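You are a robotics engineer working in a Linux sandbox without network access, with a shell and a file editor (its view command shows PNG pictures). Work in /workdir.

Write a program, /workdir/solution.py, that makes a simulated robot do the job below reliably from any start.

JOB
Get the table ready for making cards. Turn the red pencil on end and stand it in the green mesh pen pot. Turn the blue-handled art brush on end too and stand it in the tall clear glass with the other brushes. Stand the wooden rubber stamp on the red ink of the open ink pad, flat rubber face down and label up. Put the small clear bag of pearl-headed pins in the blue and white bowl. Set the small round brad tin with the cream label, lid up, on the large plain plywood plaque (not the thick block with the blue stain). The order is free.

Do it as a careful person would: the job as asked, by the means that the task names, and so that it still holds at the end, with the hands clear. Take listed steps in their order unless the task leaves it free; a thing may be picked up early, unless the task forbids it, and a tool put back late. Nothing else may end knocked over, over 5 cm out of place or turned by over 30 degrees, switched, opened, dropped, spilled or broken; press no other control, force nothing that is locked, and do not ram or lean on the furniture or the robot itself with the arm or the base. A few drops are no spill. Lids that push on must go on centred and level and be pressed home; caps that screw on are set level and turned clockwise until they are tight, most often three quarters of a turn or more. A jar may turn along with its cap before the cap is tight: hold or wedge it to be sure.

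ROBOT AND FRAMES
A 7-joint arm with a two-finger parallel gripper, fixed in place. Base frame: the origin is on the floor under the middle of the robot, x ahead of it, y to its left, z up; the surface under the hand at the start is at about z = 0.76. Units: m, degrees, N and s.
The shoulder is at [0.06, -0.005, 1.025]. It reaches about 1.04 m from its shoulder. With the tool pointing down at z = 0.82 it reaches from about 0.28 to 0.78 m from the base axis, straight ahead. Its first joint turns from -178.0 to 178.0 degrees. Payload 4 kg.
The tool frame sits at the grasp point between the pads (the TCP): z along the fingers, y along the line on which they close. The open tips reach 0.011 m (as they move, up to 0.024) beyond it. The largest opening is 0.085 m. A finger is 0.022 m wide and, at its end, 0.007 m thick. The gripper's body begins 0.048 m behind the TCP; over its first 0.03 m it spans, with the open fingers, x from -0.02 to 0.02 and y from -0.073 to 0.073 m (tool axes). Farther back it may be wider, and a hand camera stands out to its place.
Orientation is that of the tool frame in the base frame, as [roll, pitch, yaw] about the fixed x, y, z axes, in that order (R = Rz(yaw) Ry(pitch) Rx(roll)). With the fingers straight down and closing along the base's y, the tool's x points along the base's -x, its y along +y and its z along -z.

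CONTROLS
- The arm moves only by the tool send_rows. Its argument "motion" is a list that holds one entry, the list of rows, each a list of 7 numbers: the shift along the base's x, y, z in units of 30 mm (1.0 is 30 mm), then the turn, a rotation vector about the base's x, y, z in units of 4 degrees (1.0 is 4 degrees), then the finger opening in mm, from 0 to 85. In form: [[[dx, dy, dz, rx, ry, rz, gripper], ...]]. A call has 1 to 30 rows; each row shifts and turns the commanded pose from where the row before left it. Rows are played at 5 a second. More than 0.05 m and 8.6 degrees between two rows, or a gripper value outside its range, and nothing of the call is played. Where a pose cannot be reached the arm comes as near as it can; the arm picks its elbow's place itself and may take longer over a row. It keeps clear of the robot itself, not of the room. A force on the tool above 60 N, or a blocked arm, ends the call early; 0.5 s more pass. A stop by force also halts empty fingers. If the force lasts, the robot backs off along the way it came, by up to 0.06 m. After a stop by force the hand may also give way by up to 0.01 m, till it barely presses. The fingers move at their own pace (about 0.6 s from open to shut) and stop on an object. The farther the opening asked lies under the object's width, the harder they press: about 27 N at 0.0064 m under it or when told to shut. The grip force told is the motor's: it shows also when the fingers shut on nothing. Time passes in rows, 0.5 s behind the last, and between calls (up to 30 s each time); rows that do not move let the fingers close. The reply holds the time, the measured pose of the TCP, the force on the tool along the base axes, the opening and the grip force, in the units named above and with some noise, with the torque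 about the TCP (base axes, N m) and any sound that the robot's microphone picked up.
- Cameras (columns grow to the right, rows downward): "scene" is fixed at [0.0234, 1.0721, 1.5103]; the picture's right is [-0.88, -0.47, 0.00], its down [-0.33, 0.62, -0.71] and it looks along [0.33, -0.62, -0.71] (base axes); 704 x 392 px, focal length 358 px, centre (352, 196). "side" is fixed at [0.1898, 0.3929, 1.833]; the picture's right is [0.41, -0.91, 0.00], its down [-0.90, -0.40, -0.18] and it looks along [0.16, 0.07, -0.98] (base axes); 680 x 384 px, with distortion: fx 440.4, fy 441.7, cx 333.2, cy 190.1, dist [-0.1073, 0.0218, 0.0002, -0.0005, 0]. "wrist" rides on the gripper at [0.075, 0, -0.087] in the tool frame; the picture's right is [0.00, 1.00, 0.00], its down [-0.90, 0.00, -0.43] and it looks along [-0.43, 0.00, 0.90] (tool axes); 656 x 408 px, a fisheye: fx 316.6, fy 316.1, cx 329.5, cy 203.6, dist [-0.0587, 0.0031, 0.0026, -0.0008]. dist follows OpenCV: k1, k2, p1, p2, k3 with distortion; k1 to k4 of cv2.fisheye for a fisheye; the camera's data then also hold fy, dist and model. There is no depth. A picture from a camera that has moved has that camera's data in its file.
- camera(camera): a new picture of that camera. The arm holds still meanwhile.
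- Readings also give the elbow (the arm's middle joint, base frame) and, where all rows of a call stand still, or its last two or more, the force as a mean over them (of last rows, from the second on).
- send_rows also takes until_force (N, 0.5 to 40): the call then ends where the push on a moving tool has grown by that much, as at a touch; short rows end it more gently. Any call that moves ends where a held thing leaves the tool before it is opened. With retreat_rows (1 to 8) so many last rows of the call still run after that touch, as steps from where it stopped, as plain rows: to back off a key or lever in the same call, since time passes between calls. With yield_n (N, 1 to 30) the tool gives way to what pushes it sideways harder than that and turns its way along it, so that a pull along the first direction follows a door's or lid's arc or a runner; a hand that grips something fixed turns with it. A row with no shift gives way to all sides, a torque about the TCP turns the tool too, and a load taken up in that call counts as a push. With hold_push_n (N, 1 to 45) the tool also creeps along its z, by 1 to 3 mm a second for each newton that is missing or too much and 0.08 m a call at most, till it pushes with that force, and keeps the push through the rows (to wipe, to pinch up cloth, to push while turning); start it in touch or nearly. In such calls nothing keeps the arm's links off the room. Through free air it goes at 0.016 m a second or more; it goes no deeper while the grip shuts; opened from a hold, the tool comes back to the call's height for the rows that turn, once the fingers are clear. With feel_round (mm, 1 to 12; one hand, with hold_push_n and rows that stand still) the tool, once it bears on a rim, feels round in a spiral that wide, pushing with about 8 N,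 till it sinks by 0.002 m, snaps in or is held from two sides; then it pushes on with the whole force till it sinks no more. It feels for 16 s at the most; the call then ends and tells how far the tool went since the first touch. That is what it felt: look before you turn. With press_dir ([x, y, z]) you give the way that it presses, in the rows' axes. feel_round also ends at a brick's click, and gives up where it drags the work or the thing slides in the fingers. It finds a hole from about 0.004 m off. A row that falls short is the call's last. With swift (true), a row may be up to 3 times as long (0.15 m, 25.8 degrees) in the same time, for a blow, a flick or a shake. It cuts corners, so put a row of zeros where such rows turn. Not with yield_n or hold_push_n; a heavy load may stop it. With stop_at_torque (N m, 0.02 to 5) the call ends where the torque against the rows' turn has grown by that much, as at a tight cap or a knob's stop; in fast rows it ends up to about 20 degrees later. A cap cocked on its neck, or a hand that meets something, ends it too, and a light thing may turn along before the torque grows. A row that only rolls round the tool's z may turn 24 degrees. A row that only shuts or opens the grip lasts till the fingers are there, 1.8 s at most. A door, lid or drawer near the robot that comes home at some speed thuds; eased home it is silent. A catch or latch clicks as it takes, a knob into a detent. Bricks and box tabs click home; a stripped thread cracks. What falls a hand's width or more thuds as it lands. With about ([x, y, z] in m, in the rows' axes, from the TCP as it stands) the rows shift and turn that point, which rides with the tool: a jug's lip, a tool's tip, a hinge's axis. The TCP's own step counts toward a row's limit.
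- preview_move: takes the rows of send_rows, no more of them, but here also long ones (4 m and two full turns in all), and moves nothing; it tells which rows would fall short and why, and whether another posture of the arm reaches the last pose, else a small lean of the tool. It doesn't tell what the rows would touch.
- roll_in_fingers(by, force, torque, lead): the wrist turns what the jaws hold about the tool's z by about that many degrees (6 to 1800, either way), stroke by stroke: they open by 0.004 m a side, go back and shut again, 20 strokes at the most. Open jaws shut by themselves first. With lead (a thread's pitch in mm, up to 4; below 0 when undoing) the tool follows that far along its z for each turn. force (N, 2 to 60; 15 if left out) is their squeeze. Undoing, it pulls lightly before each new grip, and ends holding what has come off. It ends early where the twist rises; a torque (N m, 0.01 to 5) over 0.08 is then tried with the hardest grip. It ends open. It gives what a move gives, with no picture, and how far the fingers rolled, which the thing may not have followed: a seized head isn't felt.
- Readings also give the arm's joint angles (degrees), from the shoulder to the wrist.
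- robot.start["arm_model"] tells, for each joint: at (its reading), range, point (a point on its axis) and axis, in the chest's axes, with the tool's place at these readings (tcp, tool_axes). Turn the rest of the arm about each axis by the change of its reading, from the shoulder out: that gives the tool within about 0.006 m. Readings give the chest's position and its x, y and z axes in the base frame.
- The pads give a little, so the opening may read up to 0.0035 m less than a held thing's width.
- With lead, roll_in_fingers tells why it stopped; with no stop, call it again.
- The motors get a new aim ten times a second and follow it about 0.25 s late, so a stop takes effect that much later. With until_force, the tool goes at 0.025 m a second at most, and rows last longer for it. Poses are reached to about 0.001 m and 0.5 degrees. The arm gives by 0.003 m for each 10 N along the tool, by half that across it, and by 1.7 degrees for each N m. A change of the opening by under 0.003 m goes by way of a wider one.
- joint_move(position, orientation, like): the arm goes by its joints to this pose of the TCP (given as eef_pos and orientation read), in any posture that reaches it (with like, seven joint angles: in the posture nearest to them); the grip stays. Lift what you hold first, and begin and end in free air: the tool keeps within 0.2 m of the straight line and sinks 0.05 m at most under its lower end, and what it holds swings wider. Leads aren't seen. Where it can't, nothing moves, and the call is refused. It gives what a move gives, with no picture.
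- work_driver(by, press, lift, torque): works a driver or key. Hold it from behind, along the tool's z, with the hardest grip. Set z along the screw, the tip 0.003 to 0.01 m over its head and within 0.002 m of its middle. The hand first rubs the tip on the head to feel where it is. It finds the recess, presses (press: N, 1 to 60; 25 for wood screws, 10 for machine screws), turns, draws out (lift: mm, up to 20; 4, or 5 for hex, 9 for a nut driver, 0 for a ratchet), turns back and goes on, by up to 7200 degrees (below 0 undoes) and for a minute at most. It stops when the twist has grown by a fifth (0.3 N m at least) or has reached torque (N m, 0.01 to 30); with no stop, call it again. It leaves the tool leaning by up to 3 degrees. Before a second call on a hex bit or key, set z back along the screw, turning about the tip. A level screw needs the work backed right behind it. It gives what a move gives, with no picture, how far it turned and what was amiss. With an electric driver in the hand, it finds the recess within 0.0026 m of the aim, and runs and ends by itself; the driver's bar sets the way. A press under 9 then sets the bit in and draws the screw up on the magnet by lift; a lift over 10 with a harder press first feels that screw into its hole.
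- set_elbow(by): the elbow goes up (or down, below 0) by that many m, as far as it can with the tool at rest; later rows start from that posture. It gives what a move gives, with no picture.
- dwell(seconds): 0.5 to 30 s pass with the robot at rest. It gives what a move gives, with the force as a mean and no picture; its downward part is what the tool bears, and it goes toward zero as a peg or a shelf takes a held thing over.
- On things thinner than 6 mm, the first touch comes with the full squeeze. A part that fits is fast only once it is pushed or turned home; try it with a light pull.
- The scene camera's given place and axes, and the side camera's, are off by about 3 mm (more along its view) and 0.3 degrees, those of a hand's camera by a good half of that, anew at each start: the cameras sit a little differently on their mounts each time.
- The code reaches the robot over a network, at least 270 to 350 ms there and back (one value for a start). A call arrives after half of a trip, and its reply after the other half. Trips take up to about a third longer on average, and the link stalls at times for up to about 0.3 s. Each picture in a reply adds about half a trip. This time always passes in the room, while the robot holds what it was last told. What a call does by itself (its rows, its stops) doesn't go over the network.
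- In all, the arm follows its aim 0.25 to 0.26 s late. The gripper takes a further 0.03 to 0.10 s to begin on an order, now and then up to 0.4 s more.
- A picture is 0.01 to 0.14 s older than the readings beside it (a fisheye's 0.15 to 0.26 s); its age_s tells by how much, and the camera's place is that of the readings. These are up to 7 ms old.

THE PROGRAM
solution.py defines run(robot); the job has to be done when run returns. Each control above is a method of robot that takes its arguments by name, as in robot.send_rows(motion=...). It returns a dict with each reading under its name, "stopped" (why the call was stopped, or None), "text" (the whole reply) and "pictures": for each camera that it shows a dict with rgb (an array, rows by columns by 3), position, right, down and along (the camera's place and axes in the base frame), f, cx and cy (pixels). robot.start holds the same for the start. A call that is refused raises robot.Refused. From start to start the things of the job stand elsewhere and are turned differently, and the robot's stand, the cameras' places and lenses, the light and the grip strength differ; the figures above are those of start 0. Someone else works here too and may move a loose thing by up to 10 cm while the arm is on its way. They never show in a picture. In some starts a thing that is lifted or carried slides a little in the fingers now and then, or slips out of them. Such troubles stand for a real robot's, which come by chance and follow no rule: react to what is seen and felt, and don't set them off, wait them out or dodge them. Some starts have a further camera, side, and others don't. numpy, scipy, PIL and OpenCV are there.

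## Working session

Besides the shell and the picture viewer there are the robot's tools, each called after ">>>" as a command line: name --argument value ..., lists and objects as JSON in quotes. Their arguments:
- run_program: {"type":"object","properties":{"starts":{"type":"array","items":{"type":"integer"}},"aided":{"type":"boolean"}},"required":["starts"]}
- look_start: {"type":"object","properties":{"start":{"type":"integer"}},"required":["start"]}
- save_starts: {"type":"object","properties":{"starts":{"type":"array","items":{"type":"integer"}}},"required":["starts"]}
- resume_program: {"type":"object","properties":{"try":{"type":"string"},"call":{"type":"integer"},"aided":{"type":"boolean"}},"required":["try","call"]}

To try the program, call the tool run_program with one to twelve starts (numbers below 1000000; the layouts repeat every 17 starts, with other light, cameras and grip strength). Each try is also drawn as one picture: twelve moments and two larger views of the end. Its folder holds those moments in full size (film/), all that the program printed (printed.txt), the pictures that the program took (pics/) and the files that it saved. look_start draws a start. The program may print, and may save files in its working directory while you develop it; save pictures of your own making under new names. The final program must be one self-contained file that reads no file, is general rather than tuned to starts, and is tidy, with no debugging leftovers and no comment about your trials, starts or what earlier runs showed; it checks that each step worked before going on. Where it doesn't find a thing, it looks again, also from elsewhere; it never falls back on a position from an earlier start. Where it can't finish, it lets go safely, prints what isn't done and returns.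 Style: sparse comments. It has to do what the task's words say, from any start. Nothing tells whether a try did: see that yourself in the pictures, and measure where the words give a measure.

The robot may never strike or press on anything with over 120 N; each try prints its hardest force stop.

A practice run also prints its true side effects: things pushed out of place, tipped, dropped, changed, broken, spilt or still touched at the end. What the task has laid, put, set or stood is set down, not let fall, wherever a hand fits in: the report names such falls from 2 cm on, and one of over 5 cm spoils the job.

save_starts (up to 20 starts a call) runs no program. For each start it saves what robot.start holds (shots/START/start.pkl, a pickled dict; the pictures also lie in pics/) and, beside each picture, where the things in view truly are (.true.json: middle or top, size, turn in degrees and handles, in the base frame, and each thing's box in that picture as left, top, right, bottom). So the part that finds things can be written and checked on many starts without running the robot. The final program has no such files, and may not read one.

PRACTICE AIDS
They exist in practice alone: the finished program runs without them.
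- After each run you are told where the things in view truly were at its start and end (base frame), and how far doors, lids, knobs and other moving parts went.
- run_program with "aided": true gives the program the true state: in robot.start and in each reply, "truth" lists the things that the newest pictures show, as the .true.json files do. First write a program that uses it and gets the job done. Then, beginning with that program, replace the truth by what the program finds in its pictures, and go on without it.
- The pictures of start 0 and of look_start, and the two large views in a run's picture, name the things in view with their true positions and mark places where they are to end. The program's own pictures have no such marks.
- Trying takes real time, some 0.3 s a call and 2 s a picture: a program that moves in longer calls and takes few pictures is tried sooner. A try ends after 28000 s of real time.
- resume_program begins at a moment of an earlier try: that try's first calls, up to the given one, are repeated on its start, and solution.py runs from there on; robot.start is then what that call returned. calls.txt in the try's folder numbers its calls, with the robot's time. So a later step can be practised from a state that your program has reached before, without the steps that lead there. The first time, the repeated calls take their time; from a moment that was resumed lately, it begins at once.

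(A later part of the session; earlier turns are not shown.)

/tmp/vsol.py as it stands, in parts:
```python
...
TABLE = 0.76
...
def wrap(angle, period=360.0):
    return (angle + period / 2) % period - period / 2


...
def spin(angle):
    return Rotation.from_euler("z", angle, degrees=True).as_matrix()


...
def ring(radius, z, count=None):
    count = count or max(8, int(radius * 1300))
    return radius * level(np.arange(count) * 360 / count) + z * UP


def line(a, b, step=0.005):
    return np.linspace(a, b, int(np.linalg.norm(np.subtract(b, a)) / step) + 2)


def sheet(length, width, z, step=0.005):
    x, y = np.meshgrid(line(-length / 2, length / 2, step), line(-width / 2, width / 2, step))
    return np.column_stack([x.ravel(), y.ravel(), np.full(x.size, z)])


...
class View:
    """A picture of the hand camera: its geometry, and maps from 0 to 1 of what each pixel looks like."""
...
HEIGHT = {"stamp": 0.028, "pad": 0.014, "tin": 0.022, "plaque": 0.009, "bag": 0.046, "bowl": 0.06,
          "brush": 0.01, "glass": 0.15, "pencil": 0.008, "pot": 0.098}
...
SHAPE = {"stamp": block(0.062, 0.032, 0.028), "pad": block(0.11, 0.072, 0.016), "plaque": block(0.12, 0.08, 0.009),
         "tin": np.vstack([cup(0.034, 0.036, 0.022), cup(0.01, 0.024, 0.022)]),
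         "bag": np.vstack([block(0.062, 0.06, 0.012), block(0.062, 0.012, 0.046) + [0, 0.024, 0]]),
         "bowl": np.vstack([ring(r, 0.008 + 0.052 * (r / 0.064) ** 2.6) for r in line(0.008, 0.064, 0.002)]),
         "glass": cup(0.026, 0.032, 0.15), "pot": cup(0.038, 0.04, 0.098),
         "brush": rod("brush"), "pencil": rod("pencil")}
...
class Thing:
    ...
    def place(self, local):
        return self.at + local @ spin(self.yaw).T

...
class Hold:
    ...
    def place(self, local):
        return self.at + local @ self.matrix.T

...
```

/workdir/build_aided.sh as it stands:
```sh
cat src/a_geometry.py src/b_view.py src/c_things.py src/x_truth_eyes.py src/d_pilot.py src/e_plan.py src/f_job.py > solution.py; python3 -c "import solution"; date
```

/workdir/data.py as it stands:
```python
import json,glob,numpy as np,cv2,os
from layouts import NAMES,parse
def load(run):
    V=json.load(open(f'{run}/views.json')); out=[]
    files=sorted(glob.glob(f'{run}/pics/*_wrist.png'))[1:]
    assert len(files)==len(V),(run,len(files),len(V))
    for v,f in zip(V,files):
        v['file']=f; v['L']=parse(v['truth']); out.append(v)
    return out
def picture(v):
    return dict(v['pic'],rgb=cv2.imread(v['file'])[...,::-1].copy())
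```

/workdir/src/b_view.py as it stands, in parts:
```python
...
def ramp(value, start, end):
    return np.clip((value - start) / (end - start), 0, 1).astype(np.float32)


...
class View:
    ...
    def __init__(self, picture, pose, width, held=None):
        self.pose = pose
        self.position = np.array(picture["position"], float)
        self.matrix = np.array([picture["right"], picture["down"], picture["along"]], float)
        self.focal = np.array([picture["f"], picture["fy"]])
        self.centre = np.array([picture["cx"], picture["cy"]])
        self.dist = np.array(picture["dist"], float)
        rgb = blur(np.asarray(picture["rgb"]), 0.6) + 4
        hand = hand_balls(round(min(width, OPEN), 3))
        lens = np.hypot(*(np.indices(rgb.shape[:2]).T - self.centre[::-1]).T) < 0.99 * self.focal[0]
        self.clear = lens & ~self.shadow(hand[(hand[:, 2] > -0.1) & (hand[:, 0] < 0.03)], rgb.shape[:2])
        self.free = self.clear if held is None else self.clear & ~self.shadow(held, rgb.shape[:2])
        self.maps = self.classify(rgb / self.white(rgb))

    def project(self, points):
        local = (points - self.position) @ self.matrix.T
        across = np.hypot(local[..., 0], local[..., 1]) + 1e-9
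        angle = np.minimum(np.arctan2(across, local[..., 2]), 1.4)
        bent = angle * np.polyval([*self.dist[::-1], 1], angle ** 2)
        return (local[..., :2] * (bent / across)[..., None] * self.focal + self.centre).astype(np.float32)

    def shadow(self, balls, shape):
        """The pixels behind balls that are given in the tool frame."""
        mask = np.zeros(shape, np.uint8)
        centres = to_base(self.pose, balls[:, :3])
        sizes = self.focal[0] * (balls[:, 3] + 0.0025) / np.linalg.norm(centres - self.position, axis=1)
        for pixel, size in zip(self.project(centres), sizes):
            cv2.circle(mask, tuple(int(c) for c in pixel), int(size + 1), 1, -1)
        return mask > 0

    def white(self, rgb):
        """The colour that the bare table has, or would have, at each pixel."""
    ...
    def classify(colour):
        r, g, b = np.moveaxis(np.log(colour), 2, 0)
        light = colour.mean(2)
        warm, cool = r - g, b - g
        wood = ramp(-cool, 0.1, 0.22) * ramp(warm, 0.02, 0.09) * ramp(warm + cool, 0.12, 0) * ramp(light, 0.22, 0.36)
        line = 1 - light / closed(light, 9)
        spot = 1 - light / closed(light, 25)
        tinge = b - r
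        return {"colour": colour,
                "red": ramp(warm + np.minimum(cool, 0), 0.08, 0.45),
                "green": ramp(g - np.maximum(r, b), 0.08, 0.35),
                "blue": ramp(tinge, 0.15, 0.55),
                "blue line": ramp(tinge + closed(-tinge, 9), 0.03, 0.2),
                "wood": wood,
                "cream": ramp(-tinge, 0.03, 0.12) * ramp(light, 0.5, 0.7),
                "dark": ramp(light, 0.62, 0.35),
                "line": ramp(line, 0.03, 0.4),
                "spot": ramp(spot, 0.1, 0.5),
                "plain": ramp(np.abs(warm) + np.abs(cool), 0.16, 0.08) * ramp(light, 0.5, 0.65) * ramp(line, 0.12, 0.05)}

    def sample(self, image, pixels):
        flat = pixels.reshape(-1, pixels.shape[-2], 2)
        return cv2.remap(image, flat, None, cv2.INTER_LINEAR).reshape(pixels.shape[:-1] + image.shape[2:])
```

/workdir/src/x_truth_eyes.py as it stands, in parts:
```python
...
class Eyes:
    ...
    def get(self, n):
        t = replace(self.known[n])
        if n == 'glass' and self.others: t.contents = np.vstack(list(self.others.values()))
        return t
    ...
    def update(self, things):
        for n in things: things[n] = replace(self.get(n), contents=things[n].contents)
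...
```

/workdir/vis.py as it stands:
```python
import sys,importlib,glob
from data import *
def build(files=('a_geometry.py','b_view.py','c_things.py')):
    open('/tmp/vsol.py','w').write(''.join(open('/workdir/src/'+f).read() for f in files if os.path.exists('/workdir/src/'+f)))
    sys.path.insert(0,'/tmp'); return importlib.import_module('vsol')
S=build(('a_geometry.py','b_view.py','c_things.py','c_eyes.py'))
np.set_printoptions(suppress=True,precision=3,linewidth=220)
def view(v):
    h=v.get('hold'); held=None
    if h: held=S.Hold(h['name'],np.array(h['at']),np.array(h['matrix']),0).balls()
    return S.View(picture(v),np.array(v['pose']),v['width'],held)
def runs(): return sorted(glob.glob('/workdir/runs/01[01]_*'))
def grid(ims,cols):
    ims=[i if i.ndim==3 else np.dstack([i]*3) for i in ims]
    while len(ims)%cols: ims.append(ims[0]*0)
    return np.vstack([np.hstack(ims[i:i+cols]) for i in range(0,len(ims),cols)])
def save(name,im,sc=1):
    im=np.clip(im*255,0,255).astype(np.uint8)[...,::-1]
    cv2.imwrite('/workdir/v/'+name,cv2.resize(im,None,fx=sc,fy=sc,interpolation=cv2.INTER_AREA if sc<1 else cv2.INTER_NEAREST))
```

View /workdir/v/a.png

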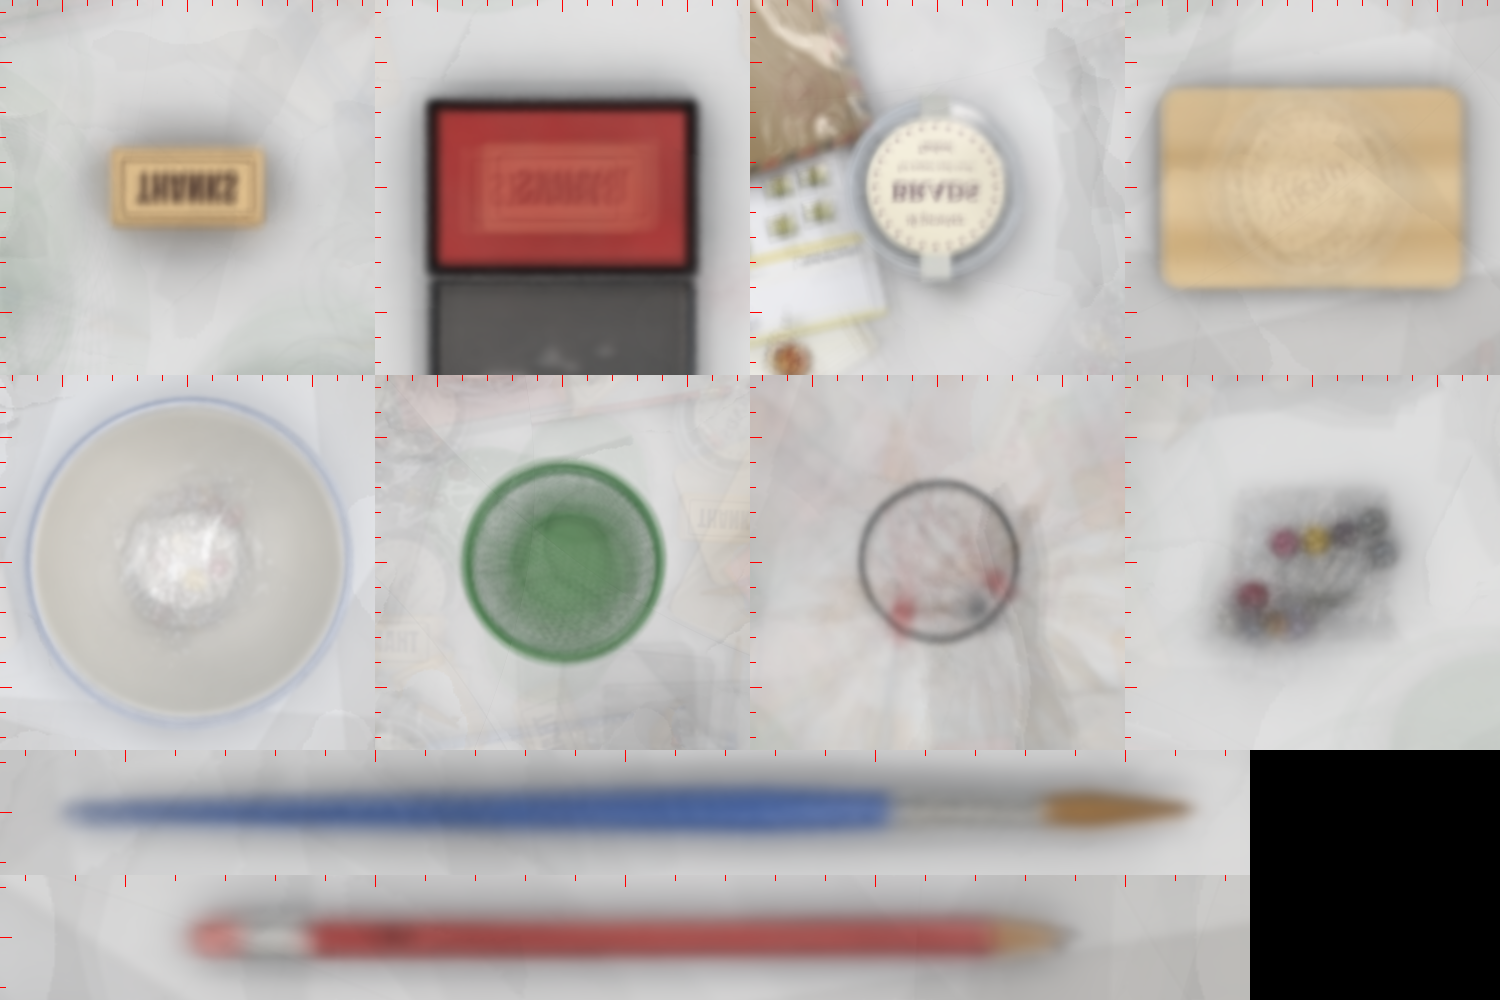

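```bash
cd /workdir && export OMP_NUM_THREADS=1 OPENBLAS_NUM_THREADS=1 && python3 - <<'E'
s=open('src/b_view.py').read()
a=s.index("    def project(self"); b=s.index("    def shadow(self")
s=s[:a]+'''    def project(self, points):
        local = (points - self.position).astype(np.float32) @ self.matrix.T
        across = np.hypot(local[..., 0], local[..., 1]) + 1e-9
        angle = np.minimum(np.arctan2(across, local[..., 2]), 1.4)
        bent = angle * np.polyval(self.bend, angle ** 2)
        return local[..., :2] * (bent / across)[..., None] * self.focal + self.centre

'''+s[b:]
s=s.replace('picture["along"]], float)','picture["along"]], np.float32)').replace('picture["fy"]])','picture["fy"]], np.float32)').replace('picture["cy"]])','picture["cy"]], np.float32)')
s=s.replace('self.dist = np.array(picture["dist"], float)','self.bend = np.array([*picture["dist"][::-1], 1], np.float32)')
s=s.replace('''        self.clear = lens & ~self.shadow(hand[(hand[:, 2] > -0.1) & (hand[:, 0] < 0.03)], rgb.shape[:2])
        self.free = self.clear if held is None else self.clear & ~self.shadow(held, rgb.shape[:2])
        self.maps = self.classify(rgb / self.white(rgb))
''','''        hidden = hand[(hand[:, 2] > -0.1) & (hand[:, 0] < 0.03)]
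        self.free = lens & ~self.shadow(hidden if held is None else np.vstack([hidden, held]), rgb.shape[:2])
        self.maps = self.classify(rgb / self.white(rgb))
        self.maps["free"] = self.free.astype(np.float32)
''')
s=s.replace('''"colour": colour,
''','''"colour": colour,
                "light": ramp(light, 0, 1.2),
''')
a=s.index("    def sample(self")
s=s[:a]+'''    def sample(self, kind, pixels):
        return cv2.remap(self.maps[kind], pixels, None, cv2.INTER_LINEAR)

    def worth(self, places):
        """How finely the picture shows each place; 0 for places well outside it."""
        way = places - self.position
        distance = np.linalg.norm(way, axis=1)
        inside = (np.abs(self.project(places) - self.centre) < self.centre + 0.08 * self.focal / distance[:, None]).all(1)
        return inside * np.abs(way[:, 2]) / distance ** 4


def read(views, kind, points, spots):
    """The mean of a map over a thing's points, and the share of them in sight, for each spot [x, y, z, yaw]."""
    means, shares = [], []
    for part in np.array_split(spots, 1 + len(spots) // 8000):
        world = part[:, None, :3] + points @ np.swapaxes(spin(part[:, 3]), 1, 2)
        total, weight, seen = np.zeros(len(part)), np.full(len(part), 1e-9), np.zeros(world.shape[:2], bool)
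        for view in views:
            worth = view.worth(world.mean(1))
            near = worth > 0
            if near.any():
                pixels = view.project(world[near])
                free = view.sample("free", pixels) > 0.99
                total[near] += worth[near] * (free * view.sample(kind, pixels)).sum(1)
                weight[near] += worth[near] * free.sum(1)
                seen[near] |= free
        means.append(total / weight)
        shares.append(seen.mean(1))
    return np.concatenate(means), np.concatenate(shares)
'''
open('src/b_view.py','w').write(s)
E
cat > src/c_eyes.py <<'E'


# ---------------------------------------------------------------- what the things look like

def frame(x, y, z, step=0.008):
    corners = np.array([[x, y, z], [-x, y, z], [-x, -y, z], [x, -y, z], [x, y, z]])
    return np.vstack([line(a, b, step)[:-1] for a, b in zip(corners[:-1], corners[1:])])


def strip(start, end, ys=(0,), step=0.008):
    return np.vstack([line([start, y, 0.004], [end, y, 0.004], step) for y in ys])


def rings(radii, z, count=32):
    return np.vstack([ring(radius, z, count) for radius in radii])


def beads(*which):
    return np.vstack([PEARLS[i] + ring(0.003, 0, 5) for i in which])


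PEARLS = np.array([[0.1, -9.2, 5.3], [-13, -8.1, 5.2], [-25.1, 14.8, 12.9], [11.6, -12.3, 5.3], [23.1, -16.9, 4.9],
                   [27.6, -4.1, 5.4], [-23, 24.8, 29.6], [-7.2, 25.1, 31.4], [-16.1, 24.2, 14.2]]) / 1000

# The turns to try, and cues (map, points, poor mean, good mean); the first cue holds at any turn.
TURNS = {"stamp": range(0, 180, 10), "pad": range(0, 360, 6), "plaque": range(0, 180, 6), "bag": range(0, 360, 8),
         "brush": range(0, 360, 2), "pencil": range(0, 360, 3)}
CUES = {
    "stamp": [("wood", ring(0.011, 0.028, 8), 0.2, 0.4), ("spot", sheet(0.036, 0.008, 0.028, 0.004), 0.12, 0.35),
              ("wood", frame(0.028, 0.013, 0.028), 0.5, 0.8), ("wood", frame(0.044, 0.029, 0.028), 0.55, 0.3),
              ("spot", frame(0.0235, 0.0105, 0.028, 0.004), 0.6, 0.35)],
    "pad": [("red", ring(0.025, 0.014, 8), 0.05, 0.15), ("red", frame(0.045, 0.026, 0.014, 0.015), 0.4, 0.7),
            ("dark", sheet(0.08, 0.04, 0.005, 0.02) + [0, 0.072, 0], 0.1, 0.4), ("red", frame(0.058, 0.039, 0.014), 0.4, 0.15),
            ("dark", frame(0.052, 0.033, 0.014), 0.3, 0.6)],
    "plaque": [("wood", ring(0.037, 0.009, 8), 0.2, 0.4), ("wood", frame(0.055, 0.035, 0.009, 0.015), 0.6, 0.85),
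               ("wood", frame(0.067, 0.047, 0.009), 0.45, 0.2), ("line", frame(0.052, 0.033, 0.009), 0.2, 0.08)],
    "tin": [("light", ring(0.019, 0.022, 8), 0.45, 0.6), ("cream", rings((0.02, 0.0265), 0.022, 12), 0.1, 0.5),
            ("wood", ring(0.02, 0.022, 16), 0.8, 0.5), ("line", rings((0.003, 0.008, 0.013), 0.022, 12), 0.03, 0.1),
            ("line", ring(0.02, 0.022), 0.16, 0.08), ("spot", ring(0.0315, 0.022), 0.04, 0.16)],
    "bag": [("spot", np.vstack([ring(0.012, 0.008, 6), ring(0.024, 0.008, 8)]), 0.1, 0.25), ("red", beads(1, 2), 0.05, 0.25),
            ("wood", beads(0), 0.1, 0.4), ("spot", beads(3, 4, 5), 0.25, 0.55), ("spot", beads(6, 7, 8), 0.25, 0.55),
            ("red", beads(3, 4, 5), 0.3, 0.1), ("wood", beads(3, 4, 5), 0.5, 0.25), ("spot", ring(0.05, 0.004), 0.4, 0.2)],
    "bowl": [("blue line", ring(0.064, 0.06, 16), 0.1, 0.35), ("blue line", ring(0.064, 0.06, 64), 0.15, 0.45),
             ("blue", rings((0.04, 0.055), 0.06), 0.2, 0.05), ("dark", ring(0.055, 0.06), 0.7, 0.4)],
    "pot": [("green", ring(0.039, 0.098, 12), 0.3, 0.6), ("green", ring(0.039, 0.098, 48), 0.4, 0.75),
            ("green", ring(0.047, 0.098), 0.65, 0.45), ("green", rings((0.015, 0.03), 0.006, 12), 0.3, 0.7)],
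    "glass": [("line", ring(0.0313, 0.15, 16), 0.15, 0.35), ("line", ring(0.0313, 0.15, 64), 0.25, 0.55),
              ("line", rings((0.026, 0.037), 0.15), 0.45, 0.25), ("green", ring(0.0313, 0.15), 0.4, 0.15),
              ("red", np.vstack([rings((0.008, 0.016, 0.022), z, 16) for z in (0.08, 0.11, 0.14)]), 0.02, 0.08)],
    "brush": [("blue", ring(0.001, 0.004, 3), 0.1, 0.3), ("blue", strip(-0.03, 0.048), 0.35, 0.7),
              ("blue", strip(-0.104, -0.035), 0.15, 0.5), ("blue", strip(-0.1, 0.05, (-0.011, 0.011)), 0.35, 0.15),
              ("blue", strip(0.06, 0.11), 0.4, 0.15), ("wood", strip(0.088, 0.102, step=0.003), 0.03, 0.25)],
    "pencil": [("red", ring(0.001, 0.004, 3), 0.1, 0.3), ("red", strip(0.005, 0.068), 0.3, 0.6),
               ("red", strip(-0.058, -0.005), 0.3, 0.6), ("red", strip(-0.06, 0.07, (-0.01, 0.01)), 0.35, 0.15),
               ("red", strip(0.082, 0.1, step=0.003), 0.3, 0.1), ("red", strip(-0.073, -0.067, step=0.002), 0.6, 0.3),
               ("red", strip(-0.084, -0.079, step=0.002), 0.03, 0.2), ("red", strip(-0.11, -0.094, step=0.003), 0.3, 0.1)]}

# Edges (map, points on the thing, points just off it) give the exact place.
EDGES = {
    "stamp": [("wood", frame(0.03, 0.015, 0.028, 0.003), frame(0.0325, 0.0175, 0.028, 0.003)),
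              ("spot", frame(0.0185, 0.0045, 0.028, 0.001), frame(0.0225, 0.008, 0.028, 0.001))],
    "pad": [("red", frame(0.0483, 0.0293, 0.014, 0.004), frame(0.0507, 0.0317, 0.014, 0.004))],
    "plaque": [("wood", frame(0.0588, 0.0388, 0.009, 0.004), frame(0.0615, 0.0415, 0.009, 0.004))],
    "tin": [("light", ring(0.0267, 0.022, 64), ring(0.0295, 0.022, 64)), ("cream", ring(0.0267, 0.022, 64), ring(0.0295, 0.022, 64))],
    "bag": [("spot", beads(*range(9)), ring(0.046, 0.004)), ("red", beads(1, 2), beads(0)), ("wood", beads(0), beads(1, 3))],
    "bowl": [("blue line", ring(0.064, 0.06, 96), ring(0.061, 0.06, 96))],
    "pot": [("green", ring(0.039, 0.098, 64), ring(0.0425, 0.098, 64)), ("line", ring(0.039, 0.098, 64), rings((0.035, 0.043), 0.098))],
    "glass": [("line", ring(0.0313, 0.15, 96), rings((0.0283, 0.0343), 0.15, 48))],
    "brush": [("blue", strip(-0.105, 0.05, (-0.002, 0, 0.002), 0.004), strip(-0.105, 0.05, (-0.006, -0.004, 0.004, 0.006))),
              ("blue", strip(0.047, 0.052, step=0.001), strip(0.054, 0.059, step=0.001)),
              ("wood", strip(0.085, 0.09, step=0.001), strip(0.078, 0.083, step=0.001))],
    "pencil": [("red", strip(-0.06, 0.07, (-0.003, 0, 0.003), 0.004), strip(-0.06, 0.07, (-0.007, -0.005, 0.005, 0.007))),
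               ("red", strip(-0.061, -0.056, step=0.001), strip(-0.069, -0.064, step=0.001)),
               ("red", strip(0.066, 0.071, step=0.001), strip(0.074, 0.079, step=0.001))]}
FOUND = 0.3


def cue_value(views, cue, spots, unseen=0.5):
    kind, points, poor, good = cue
    mean, share = read(views, kind, points, spots)
    trust = ramp(share, 0.05, 0.3)
    return trust * (0.02 + 0.98 * ramp(mean, poor, good)) + (1 - trust) * unseen


def likeness(views, name, spots):
    return np.prod([cue_value(views, cue, spots) for cue in CUES[name]], axis=0)


def fitted(views, name, spot):
    """Moves a spot, in ever finer steps, to where the thing's edges lie best on the pictures."""
    turn = np.degrees(1 / np.linalg.norm(SHAPE[name][:, :2], axis=1).max())
    moves = np.array(list(product((0, -1, 1), (0, -1, 1), (0,), (0, -turn, turn) if name in TURNS else (0,))))
    for step in (0.003, 0.002, 0.002, 0.001, 0.001, 0.001, 0.0005, 0.0005, 0.00025):
        spots = spot + step * moves
        sharp = 0
        for kind, on, off in EDGES[name]:
            (inside, share), (outside, other) = read(views, kind, on, spots), read(views, kind, off, spots)
            sharp = sharp + (inside - outside) * (min(share.min(), other.min()) > 0.1)
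        spot = spots[np.argmax(sharp)]
    return spot


def search(views, name, low, high, z=TABLE):
    """The best match for a thing between two corners on the table, or None."""
    x, y = np.meshgrid(np.arange(low[0], high[0], 0.003), np.arange(low[1], high[1], 0.003))
    spots = np.column_stack([x.ravel(), y.ravel(), np.full(x.size, z), np.zeros(x.size)])
    first, *others = CUES[name]
    values = cue_value(views, first, spots, unseen=0.0)
    spots, values, turns = spots[values > 0.1], values[values > 0.1], np.array(TURNS.get(name, [0]))
    spots, values = np.repeat(spots, len(turns), axis=0), np.repeat(values, len(turns))
    spots[:, 3] = np.resize(turns, len(spots))
    for cue in others:
        if not len(spots):
            return None
        values = values * cue_value(views, cue, spots)
        spots, values = spots[values > 0.025], values[values > 0.025]
    best = None
    for _ in range(4):
        if not len(spots):
            break
        start = spots[np.argmax(values)]
        spot = fitted(views, name, start)
        score = likeness(views, name, spot[None])[0]
        if best is None or score > best.score:
            best = Thing(name, spot[:3], spot[3], score)
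        apart = (np.linalg.norm(spots[:, :2] - start[:2], axis=1) > 0.012) | (np.abs(wrap(spots[:, 3] - start[3])) > 30)
        spots, values = spots[apart], values[apart]
    return best
E
cat > t1.py <<'E'
from vis import *
import time
from multiprocessing import Pool
names=sys.argv[1:] or list(S.CUES)
def err(n,t,L):
    p={'stamp':180,'plaque':180}.get(n,360)
    return np.hypot(*(t.at[:2]-L[:2]))*1000, (S.wrap(t.yaw-L[2],p) if n in S.TURNS else 0)
def one(r):
    V=load(r); k=sum(v['tag'].startswith('survey') for v in V[:7]); W=[view(v) for v in V[:k]]; L={}
    for v in V[:k]: L.update(v['L'])
    o=[];t0=time.time()
    for n in names:
        t=S.search(W,n,(.12,-.5),(.98,1.0))
        if t is None: o.append(f'{n}:NONE'); continue
        e,a=err(n,t,L[n]); o.append(f'{n[:3]} {t.score:.2f} {e:.1f}'+(f'/{a:.0f}' if abs(a)>2 else '')+('!!' if e>8 or t.score<.4 else ''))
    return r[-8:]+' '+' | '.join(o)+f' {time.time()-t0:.0f}s'
if __name__=='__main__':
    for l in Pool(2).imap(one,runs()): print(l,flush=True)
E
timeout 570 python3 t1.py
```

```text
0_start1 sta 1.00 1.6 | pad 0.94 4.3 | pla 1.00 1.1 | tin 1.00 1.5 | bag 1.00 4.2 | bow 0.29 1.6!! | pot 0.07 0.8!! | gla 1.00 0.5 | bru 0.84 1.1 | pen 0.50 2.2 35s
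_start20 sta 1.00 0.3 | pad 1.00 5.0 | pla 1.00 0.6 | tin 1.00 689.7!! | bag 1.00 0.5 | bow 0.52 547.1!! | pot 0.92 0.3 | gla 1.00 1.8 | bru 1.00 2.4 | pen 1.00 3.0 29s
_start38 sta 1.00 2.0 | pad 1.00 5.3 | pla 0.14 7.1!! | tin 1.00 2.3 | bag 1.00 4.1/2 | bow 0.27 2.5!! | pot 0.01 4.0!! | gla 0.96 2.2 | bru 0.48 5.3 | pen 1.00 3.0 35s
_start56 sta 1.00 3.8 | pad 1.00 2.0 | pla 1.00 3.8 | tin 1.00 2.9 | bag 1.00 3.9 | bow 0.77 4.1 | pot 0.39 2.5!! | gla 1.00 3.5 | bru 0.55 8.9!! | pen 0.77 704.7/-63!! 38s
start102 sta 0.88 0.2 | pad 1.00 6.8 | pla 1.00 3.5 | tin 1.00 4.1 | bag 1.00 3.1 | bow 0.04 1272.5!! | pot 0.08 5.7!! | gla 0.56 4.0 | bru 0.93 2.2 | pen 1.00 1.1 35s
start108 sta 1.00 1.3 | pad 1.00 5.5 | pla 1.00 1.6 | tin 1.00 2.2 | bag 1.00 2.9/3 | bow 0.56 2.7 | pot 0.42 1.8 | gla 1.00 2.4 | bru 1.00 2.2 | pen 1.00 1.8 36s
start109 sta 1.00 4.5 | pad 1.00 0.6 | pla 1.00 2.5 | tin 1.00 3.6 | bag 1.00 4.5 | bow 0.83 4.2 | pot:NONE | gla 0.86 2.4 | bru 0.87 4.1 | pen 1.00 4.4 32s
start110 sta 1.00 4.7 | pad 1.00 1.5 | pla 1.00 3.8 | tin 1.00 2.7 | bag 1.00 4.8 | bow 0.80 3.0 | pot 0.27 3.8!! | gla 1.00 2.0 | bru 1.00 4.4 | pen 1.00 4.2 35s
start111 sta 1.00 1.5 | pad 1.00 3.6 | pla 1.00 1.3 | tin 1.00 1.4 | bag 1.00 3.0 | bow 0.29 1.5!! | pot 0.29 1.1!! | gla 0.95 1.1 | bru 0.98 0.7 | pen 1.00 2.1 33s
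start112 sta 1.00 2.1 | pad 1.00 6.0 | pla 1.00 1.8 | tin 1.00 2.3 | bag 1.00 1.2/3 | bow 0.46 2.3 | pot 0.41 2.6 | gla 1.00 2.4 | bru 1.00 2.7 | pen 1.00 1.7 36s
start113 sta 1.00 3.3 | pad 1.00 4.5 | pla 1.00 2.4 | tin 1.00 2.1 | bag 1.00 4.7 | bow 0.38 2.8!! | pot 0.35 1.5!! | gla 1.00 0.8 | bru 0.85 3.4 | pen 1.00 3.7 34s
start114 sta 1.00 1.6 | pad 1.00 5.3 | pla 1.00 0.9 | tin 1.00 2.0 | bag 1.00 2.0 | bow 0.32 2.5!! | pot 0.18 1.6!! | gla 1.00 2.1 | bru 0.73 2.9 | pen 1.00 2.0 32s
start115 sta 1.00 2.0 | pad 1.00 3.0 | pla 1.00 2.2 | tin 1.00 2.1 | bag 1.00 3.6 | bow 0.23 1.4!! | pot 0.82 1.6 | gla 1.00 1.6 | bru 1.00 1.0 | pen 1.00 2.2 36s
start116 sta 1.00 2.5 | pad 1.00 4.6 | pla 1.00 2.1 | tin 1.00 2.1 | bag 1.00 3.3/3 | bow 0.25 1.8!! | pot 0.34 1.7!! | gla 1.00 1.6 | bru 0.75 3.8 | pen 0.99 2.1 36s
start117 sta 1.00 1.1 | pad 1.00 2.3 | pla 1.00 2.3 | tin 1.00 2.0 | bag 1.00 3.0/3 | bow 0.57 0.7 | pot 0.39 1.1!! | gla 1.00 0.9 | bru 1.00 0.9 | pen 1.00 0.7 32s
start118 sta 1.00 1.8/2 | pad 1.00 3.9 | pla 1.00 2.3 | tin 1.00 1.5 | bag 0.94 2.2/3 | bow 0.10 0.9!! | pot 0.16 3.0!! | gla 0.47 2.5 | bru 0.64 2.7 | pen 1.00 2.8 29s
```

```bash
cd /workdir && export OMP_NUM_THREADS=1 OPENBLAS_NUM_THREADS=1 && cat > t2.py <<'E'
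# cue means at the truth (after fit): survey sets and close single views
from vis import *
from multiprocessing import Pool
names=sys.argv[1:] or list(S.CUES)
def resting(n,t): return abs(t[3]-.76-(S.HEIGHT[n]/2 if n!='pad' else .014))<.0045
def row(W,n,t,z=.76):
    s0=np.array([t[0],t[1],z,t[2]]); s=S.fitted(W,n,s0)
    R=[S.read(W,c[0],c[1],s[None]) for c in S.CUES[n]]
    if R[1][1][0]<.5: return None
    return [m[0] if sh[0]>.25 else np.nan for m,sh in R]+[S.likeness(W,n,s[None])[0],1000*np.hypot(*(s-s0)[:2]),abs(s[3]-s0[3])]
def one(r):
    V=load(r); k=sum(v['tag'].startswith('survey') for v in V[:7]); W=[view(v) for v in V]; L={}; out=[]
    for v in V[:k]: L.update(v['L'])
    for n in names:
        out.append((n,'survey',r[-8:],row(W[:k],n,L[n])))
        for i,(v,w) in enumerate(zip(V,W)):
            t=v['L'].get(n)
            if i<k or not t or (v['hold'] and v['hold']['name']==n) or not resting(n,t): continue
            d=w.position-[t[0],t[1],.76+S.HEIGHT[n]]
            if np.linalg.norm(d)<.42 and d[2]/np.linalg.norm(d)>.7: out.append((n,'close',f'{r[-8:]}/{i}',row([w],n,t)))
    return out
if __name__=='__main__':
    A=[x for o in Pool(2).map(one,runs()) for x in o if x[3]]
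    for n in names:
        print(n,[(c[0],c[2],c[3]) for c in S.CUES[n]])
        for kind in ('survey','close'):
            B=[x for x in A if x[:2]==(n,kind)]; M=np.array([x[3] for x in B])
            print('  ',kind,len(M),' '.join('%.2f/%.2f/%.2f'%tuple(np.nanpercentile(c,[2,50,98])) for c in M.T))
            if kind=='close': print('     worst',[(B[i][2],round(float(M[i,-3]),2)) for i in np.argsort(M[:,-3])[:5] if M[i,-3]<.45],'far',[(B[i][2],round(M[i,-2],1).item()) for i in np.argsort(-M[:,-2])[:3]])
E
timeout 570 python3 t2.py
```

```text
stamp [('wood', 0.2, 0.4), ('spot', 0.12, 0.35), ('wood', 0.5, 0.8), ('wood', 0.55, 0.3), ('spot', 0.6, 0.35)]
   survey 16 0.93/0.99/1.00 0.59/0.68/0.74 0.77/0.89/0.95 0.00/0.01/0.04 0.01/0.04/0.09 0.89/1.00/1.00 0.25/1.91/4.53 0.00/0.41/2.22
   close 51 0.35/0.95/1.00 0.05/0.72/0.92 0.59/1.00/1.00 0.00/0.00/0.19 0.02/0.11/0.25 0.01/1.00/1.00 0.50/1.77/6.52 0.00/0.41/2.05
     worst [('start117/10', 0.0), ('start112/10', 0.01), ('start116/10', 0.36)] far [('start118/13', 6.8), ('start112/12', 6.5), ('start110/13', 5.5)]
pad [('red', 0.05, 0.15), ('red', 0.4, 0.7), ('dark', 0.1, 0.4), ('red', 0.4, 0.15), ('dark', 0.3, 0.6)]
   survey 16 0.94/1.00/1.00 0.93/0.97/1.00 0.71/0.91/0.98 0.04/0.08/0.16 0.53/0.76/0.83 0.74/1.00/1.00 0.75/3.37/4.70 0.00/0.22/0.65
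   close 50 0.37/1.00/1.00 0.64/1.00/1.00 0.29/0.96/0.99 0.00/0.00/0.02 0.52/0.81/0.96 0.50/1.00/1.00 0.56/3.65/6.09 0.00/0.33/1.09
     worst [] far [('_start20/61', 6.4), ('start112/11', 6.1), ('_start56/9', 5.4)]
plaque [('wood', 0.2, 0.4), ('wood', 0.6, 0.85), ('wood', 0.45, 0.2), ('line', 0.2, 0.08)]
   survey 16 0.80/0.98/1.00 0.69/0.98/1.00 0.00/0.01/0.04 0.00/0.01/0.01 0.32/1.00/1.00 0.63/2.15/3.76 0.20/0.20/0.73
   close 49 0.00/0.99/1.00 0.53/0.99/1.00 0.00/0.00/0.00 0.00/0.00/0.07 0.01/1.00/1.00 0.35/2.02/4.91 0.00/0.40/1.02
     worst [('0_start1/49', 0.0), ('0_start1/50', 0.01), ('0_start1/48', 0.02), ('_start20/22', 0.02), ('_start38/29', 0.02)] far [('_start38/19', 6.1), ('start116/6', 4.9), ('start112/13', 4.8)]
tin [('light', 0.45, 0.6), ('cream', 0.1, 0.5), ('wood', 0.8, 0.5), ('line', 0.03, 0.1), ('line', 0.16, 0.08), ('spot', 0.04, 0.16)]
   survey 16 0.81/0.84/0.86 0.73/0.83/0.87 0.00/0.00/0.00 0.14/0.19/0.23 0.00/0.01/0.01 0.30/0.39/0.44 1.00/1.00/1.00 1.30/2.04/3.88 0.00/0.00/0.00
   close 54 0.76/0.87/0.96 0.32/0.85/0.97 0.00/0.00/0.01 0.03/0.19/0.23 0.00/0.00/0.00 0.12/0.25/0.62 0.02/1.00/1.00 0.50/1.52/3.90 0.00/0.00/0.00
     worst [('0_start1/6', 0.01), ('0_start1/5', 0.02), ('0_start1/8', 0.07), ('0_start1/7', 0.17), ('start116/10', 0.28)] far [('start109/8', 4.6), ('start102/10', 3.9), ('start102/8', 3.8)]
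bag [('spot', 0.1, 0.25), ('red', 0.05, 0.25), ('wood', 0.1, 0.4), ('spot', 0.25, 0.55), ('spot', 0.25, 0.55), ('red', 0.3, 0.1), ('wood', 0.5, 0.25), ('spot', 0.4, 0.2)]
   survey 16 0.32/0.44/0.52 0.35/0.50/0.65 0.79/0.90/0.98 0.61/0.75/0.82 0.57/0.83/0.88 0.00/0.00/0.00 0.00/0.00/0.01 0.00/0.02/0.04 0.95/1.00/1.00 0.72/3.25/4.75 0.20/1.66/3.55
   close 61 0.21/0.39/0.60 0.30/0.77/0.92 0.89/1.00/1.00 0.49/0.76/0.94 0.45/0.72/0.94 0.00/0.00/0.01 0.00/0.00/0.00 0.00/0.00/0.07 0.03/1.00/1.00 0.92/3.02/5.40 0.33/3.65/8.83
     worst [('start102/9', 0.0), ('start113/9', 0.03), ('_start38/12', 0.06), ('_start56/12', 0.1), ('start118/13', 0.28)] far [('start113/9', 9.6), ('start116/12', 5.4), ('_start56/21', 5.4)]
bowl [('blue line', 0.1, 0.35), ('blue line', 0.15, 0.45), ('blue', 0.2, 0.05), ('dark', 0.7, 0.4)]
   survey 16 0.21/0.28/0.40 0.21/0.28/0.39 0.00/0.00/0.00 0.00/0.00/0.00 0.10/0.32/0.81 0.52/2.30/4.20 0.00/0.00/0.00
   close 27 0.30/0.47/0.71 0.29/0.47/0.70 0.00/0.00/0.00 0.00/0.00/0.13 0.40/1.00/1.00 0.25/1.60/2.97 0.00/0.00/0.00
     worst [('0_start1/29', 0.31)] far [('start109/6', 3.1), ('_start56/23', 2.8), ('start102/7', 2.7)]
pot [('green', 0.3, 0.6), ('green', 0.4, 0.75), ('green', 0.65, 0.45), ('green', 0.3, 0.7)]
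   survey 16 0.38/0.53/0.70 0.37/0.54/0.71 0.11/0.21/0.28 0.80/0.94/0.99 0.01/0.31/0.88 0.42/1.72/4.87 0.00/0.00/0.00
   close 76 0.55/0.88/0.99 0.53/0.88/0.99 0.00/0.17/0.33 0.59/0.94/1.00 0.29/1.00/1.00 0.35/2.26/6.81 0.00/0.00/0.00
     worst [('start102/12', 0.11), ('_start38/28', 0.28), ('0_start1/32', 0.3), ('start102/11', 0.37), ('start118/17', 0.38)] far [('start102/13', 7.3), ('start118/8', 7.3), ('start102/11', 6.4)]
glass [('line', 0.15, 0.35), ('line', 0.25, 0.55), ('line', 0.45, 0.25), ('green', 0.4, 0.15), ('red', 0.02, 0.08)]
   survey 16 0.41/0.62/0.75 0.43/0.62/0.75 0.09/0.17/0.22 0.00/0.00/0.01 0.07/0.14/0.23 0.53/1.00/1.00 0.57/2.07/3.45 0.00/0.00/0.00
   close 69 0.58/0.82/0.94 0.60/0.82/0.93 0.02/0.09/0.17 0.00/0.00/0.00 0.00/0.12/0.22 0.02/1.00/1.00 0.41/1.80/4.20 0.00/0.00/0.00
     worst [('_start20/46', 0.02), ('_start20/52', 0.02), ('start102/15', 0.02), ('start115/17', 0.02), ('start114/15', 0.02)] far [('0_start1/42', 4.6), ('_start56/38', 4.3), ('_start38/5', 4.1)]
brush [('blue', 0.1, 0.3), ('blue', 0.35, 0.7), ('blue', 0.15, 0.5), ('blue', 0.35, 0.15), ('blue', 0.4, 0.15), ('wood', 0.03, 0.25)]
   survey 16 0.45/0.88/0.98 0.69/0.86/0.97 0.33/0.47/0.71 0.00/0.00/0.00 0.00/0.00/0.00 0.64/0.80/0.96 0.50/0.90/1.00 0.77/2.53/7.45 0.04/0.25/0.89
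   close 67 0.16/1.00/1.00 0.64/0.99/1.00 0.00/0.92/1.00 0.00/0.00/0.00 0.00/0.00/0.00 0.60/1.00/1.00 0.01/1.00/1.00 0.61/2.25/4.67 0.00/0.38/1.49
     worst [('start102/12', 0.0), ('_start20/8', 0.01), ('_start38/31', 0.02), ('0_start1/35', 0.02), ('start102/11', 0.02)] far [('_start38/35', 5.6), ('_start38/36', 4.9), ('_start38/5', 4.1)]
pencil [('red', 0.1, 0.3), ('red', 0.3, 0.6), ('red', 0.3, 0.6), ('red', 0.35, 0.15), ('red', 0.3, 0.1), ('red', 0.6, 0.3), ('red', 0.03, 0.2), ('red', 0.3, 0.1)]
   survey 16 0.64/0.93/1.00 0.31/0.91/0.99 0.65/0.94/1.00 0.00/0.00/0.00 0.00/0.00/0.01 0.00/0.00/0.01 0.34/0.50/0.56 0.00/0.00/0.00 0.15/1.00/1.00 0.81/2.19/7.47 0.00/0.33/2.81
   close 57 0.10/1.00/1.00 0.45/1.00/1.00 0.16/1.00/1.00 0.00/0.00/0.00 0.00/0.00/0.00 0.00/0.00/0.02 0.16/0.73/0.80 0.00/0.00/0.00 0.00/1.00/1.00 0.82/2.14/3.67 0.00/0.33/1.33
     worst [('_start38/19', 0.0), ('start102/8', 0.0), ('0_start1/47', 0.02), ('start109/13', 0.02), ('start115/14', 0.08)] far [('_start20/33', 5.0), ('_start38/44', 3.7), ('start109/13', 3.5)]
```

```bash
cd /workdir && export OMP_NUM_THREADS=1 OPENBLAS_NUM_THREADS=1 && python3 - <<'E'
from vis import *
import pickle
M=pickle.load(open('/tmp/means.pkl','rb'))
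m=M['pad']/.85; F=S.View.classify(m+1e-3)
for k in ('red','light'):
    print(k,'x',[(round((i-187)*.4,1),round(float(F[k][150:165,i].mean()+F[k][150:165,374-i].mean())/2,2)) for i in range(300,335,3)])
    print(k,'y-',[(round((187-i)*.4,1),round(float(F[k][i,90:110].mean()),2)) for i in range(120,88,-3)])
    print(k,'y+',[(round((i-187)*.4,1),round(float(F[k][i,90:110].mean()),2)) for i in range(254,286,3)])
ims=[]
for r,i,n in (('010_start1',5,'tin'),('010_start1',6,'tin'),('011_start116',10,'tin'),('011_start117',10,'stamp'),('011_start112',10,'stamp'),('010_start1',49,'plaque'),('010_start20',22,'plaque'),('010_start38',29,'plaque'),('011_start102',9,'bag'),('011_start113',9,'bag'),('010_start38',12,'bag'),('010_start56',12,'bag'),('011_start102',12,'brush'),('010_start38',31,'brush'),('010_start1',35,'brush'),('010_start38',19,'pencil'),('010_start1',47,'pencil'),('011_start109',13,'pencil'),('011_start102',12,'pot'),('010_start38',28,'pot'),('010_start1',29,'bowl')):
    v=load('runs/'+r)[i]; w=view(v); t=v['L'][n]
    p=w.project(np.array([t[0],t[1],.76+S.HEIGHT[n]])).astype(int)
    im=np.pad(w.maps['colour']*.8*(.5+.5*w.free[...,None]),((200,200),(200,200),(0,0)))
    ims.append(im[p[1]+90:p[1]+310,p[0]+90:p[0]+310])
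save('a.png',grid(ims,7))
E
```

```text
red x [(45.2, 1.0), (46.4, 1.0), (47.6, 1.0), (48.8, 1.0), (50.0, 1.0), (51.2, 1.0), (52.4, 0.46), (53.6, 0.04), (54.8, 0.0), (56.0, 0.0), (57.2, 0.0), (58.4, 0.0)]
red y- [(26.8, 1.0), (28.0, 1.0), (29.2, 1.0), (30.4, 1.0), (31.6, 1.0), (32.8, 1.0), (34.0, 0.24), (35.2, 0.0), (36.4, 0.0), (37.6, 0.0), (38.8, 0.0)]
red y+ [(26.8, 1.0), (28.0, 1.0), (29.2, 1.0), (30.4, 1.0), (31.6, 1.0), (32.8, 0.99), (34.0, 0.28), (35.2, 0.0), (36.4, 0.0), (37.6, 0.0), (38.8, 0.0)]
light x [(45.2, 0.37), (46.4, 0.36), (47.6, 0.33), (48.8, 0.27), (50.0, 0.2), (51.2, 0.16), (52.4, 0.18), (53.6, 0.28), (54.8, 0.42), (56.0, 0.54), (57.2, 0.62), (58.4, 0.65)]
light y- [(26.8, 0.36), (28.0, 0.35), (29.2, 0.31), (30.4, 0.24), (31.6, 0.17), (32.8, 0.16), (34.0, 0.23), (35.2, 0.35), (36.4, 0.47), (37.6, 0.55), (38.8, 0.6)]
light y+ [(26.8, 0.37), (28.0, 0.35), (29.2, 0.31), (30.4, 0.27), (31.6, 0.2), (32.8, 0.15), (34.0, 0.17), (35.2, 0.23), (36.4, 0.28), (37.6, 0.27), (38.8, 0.26)]
```

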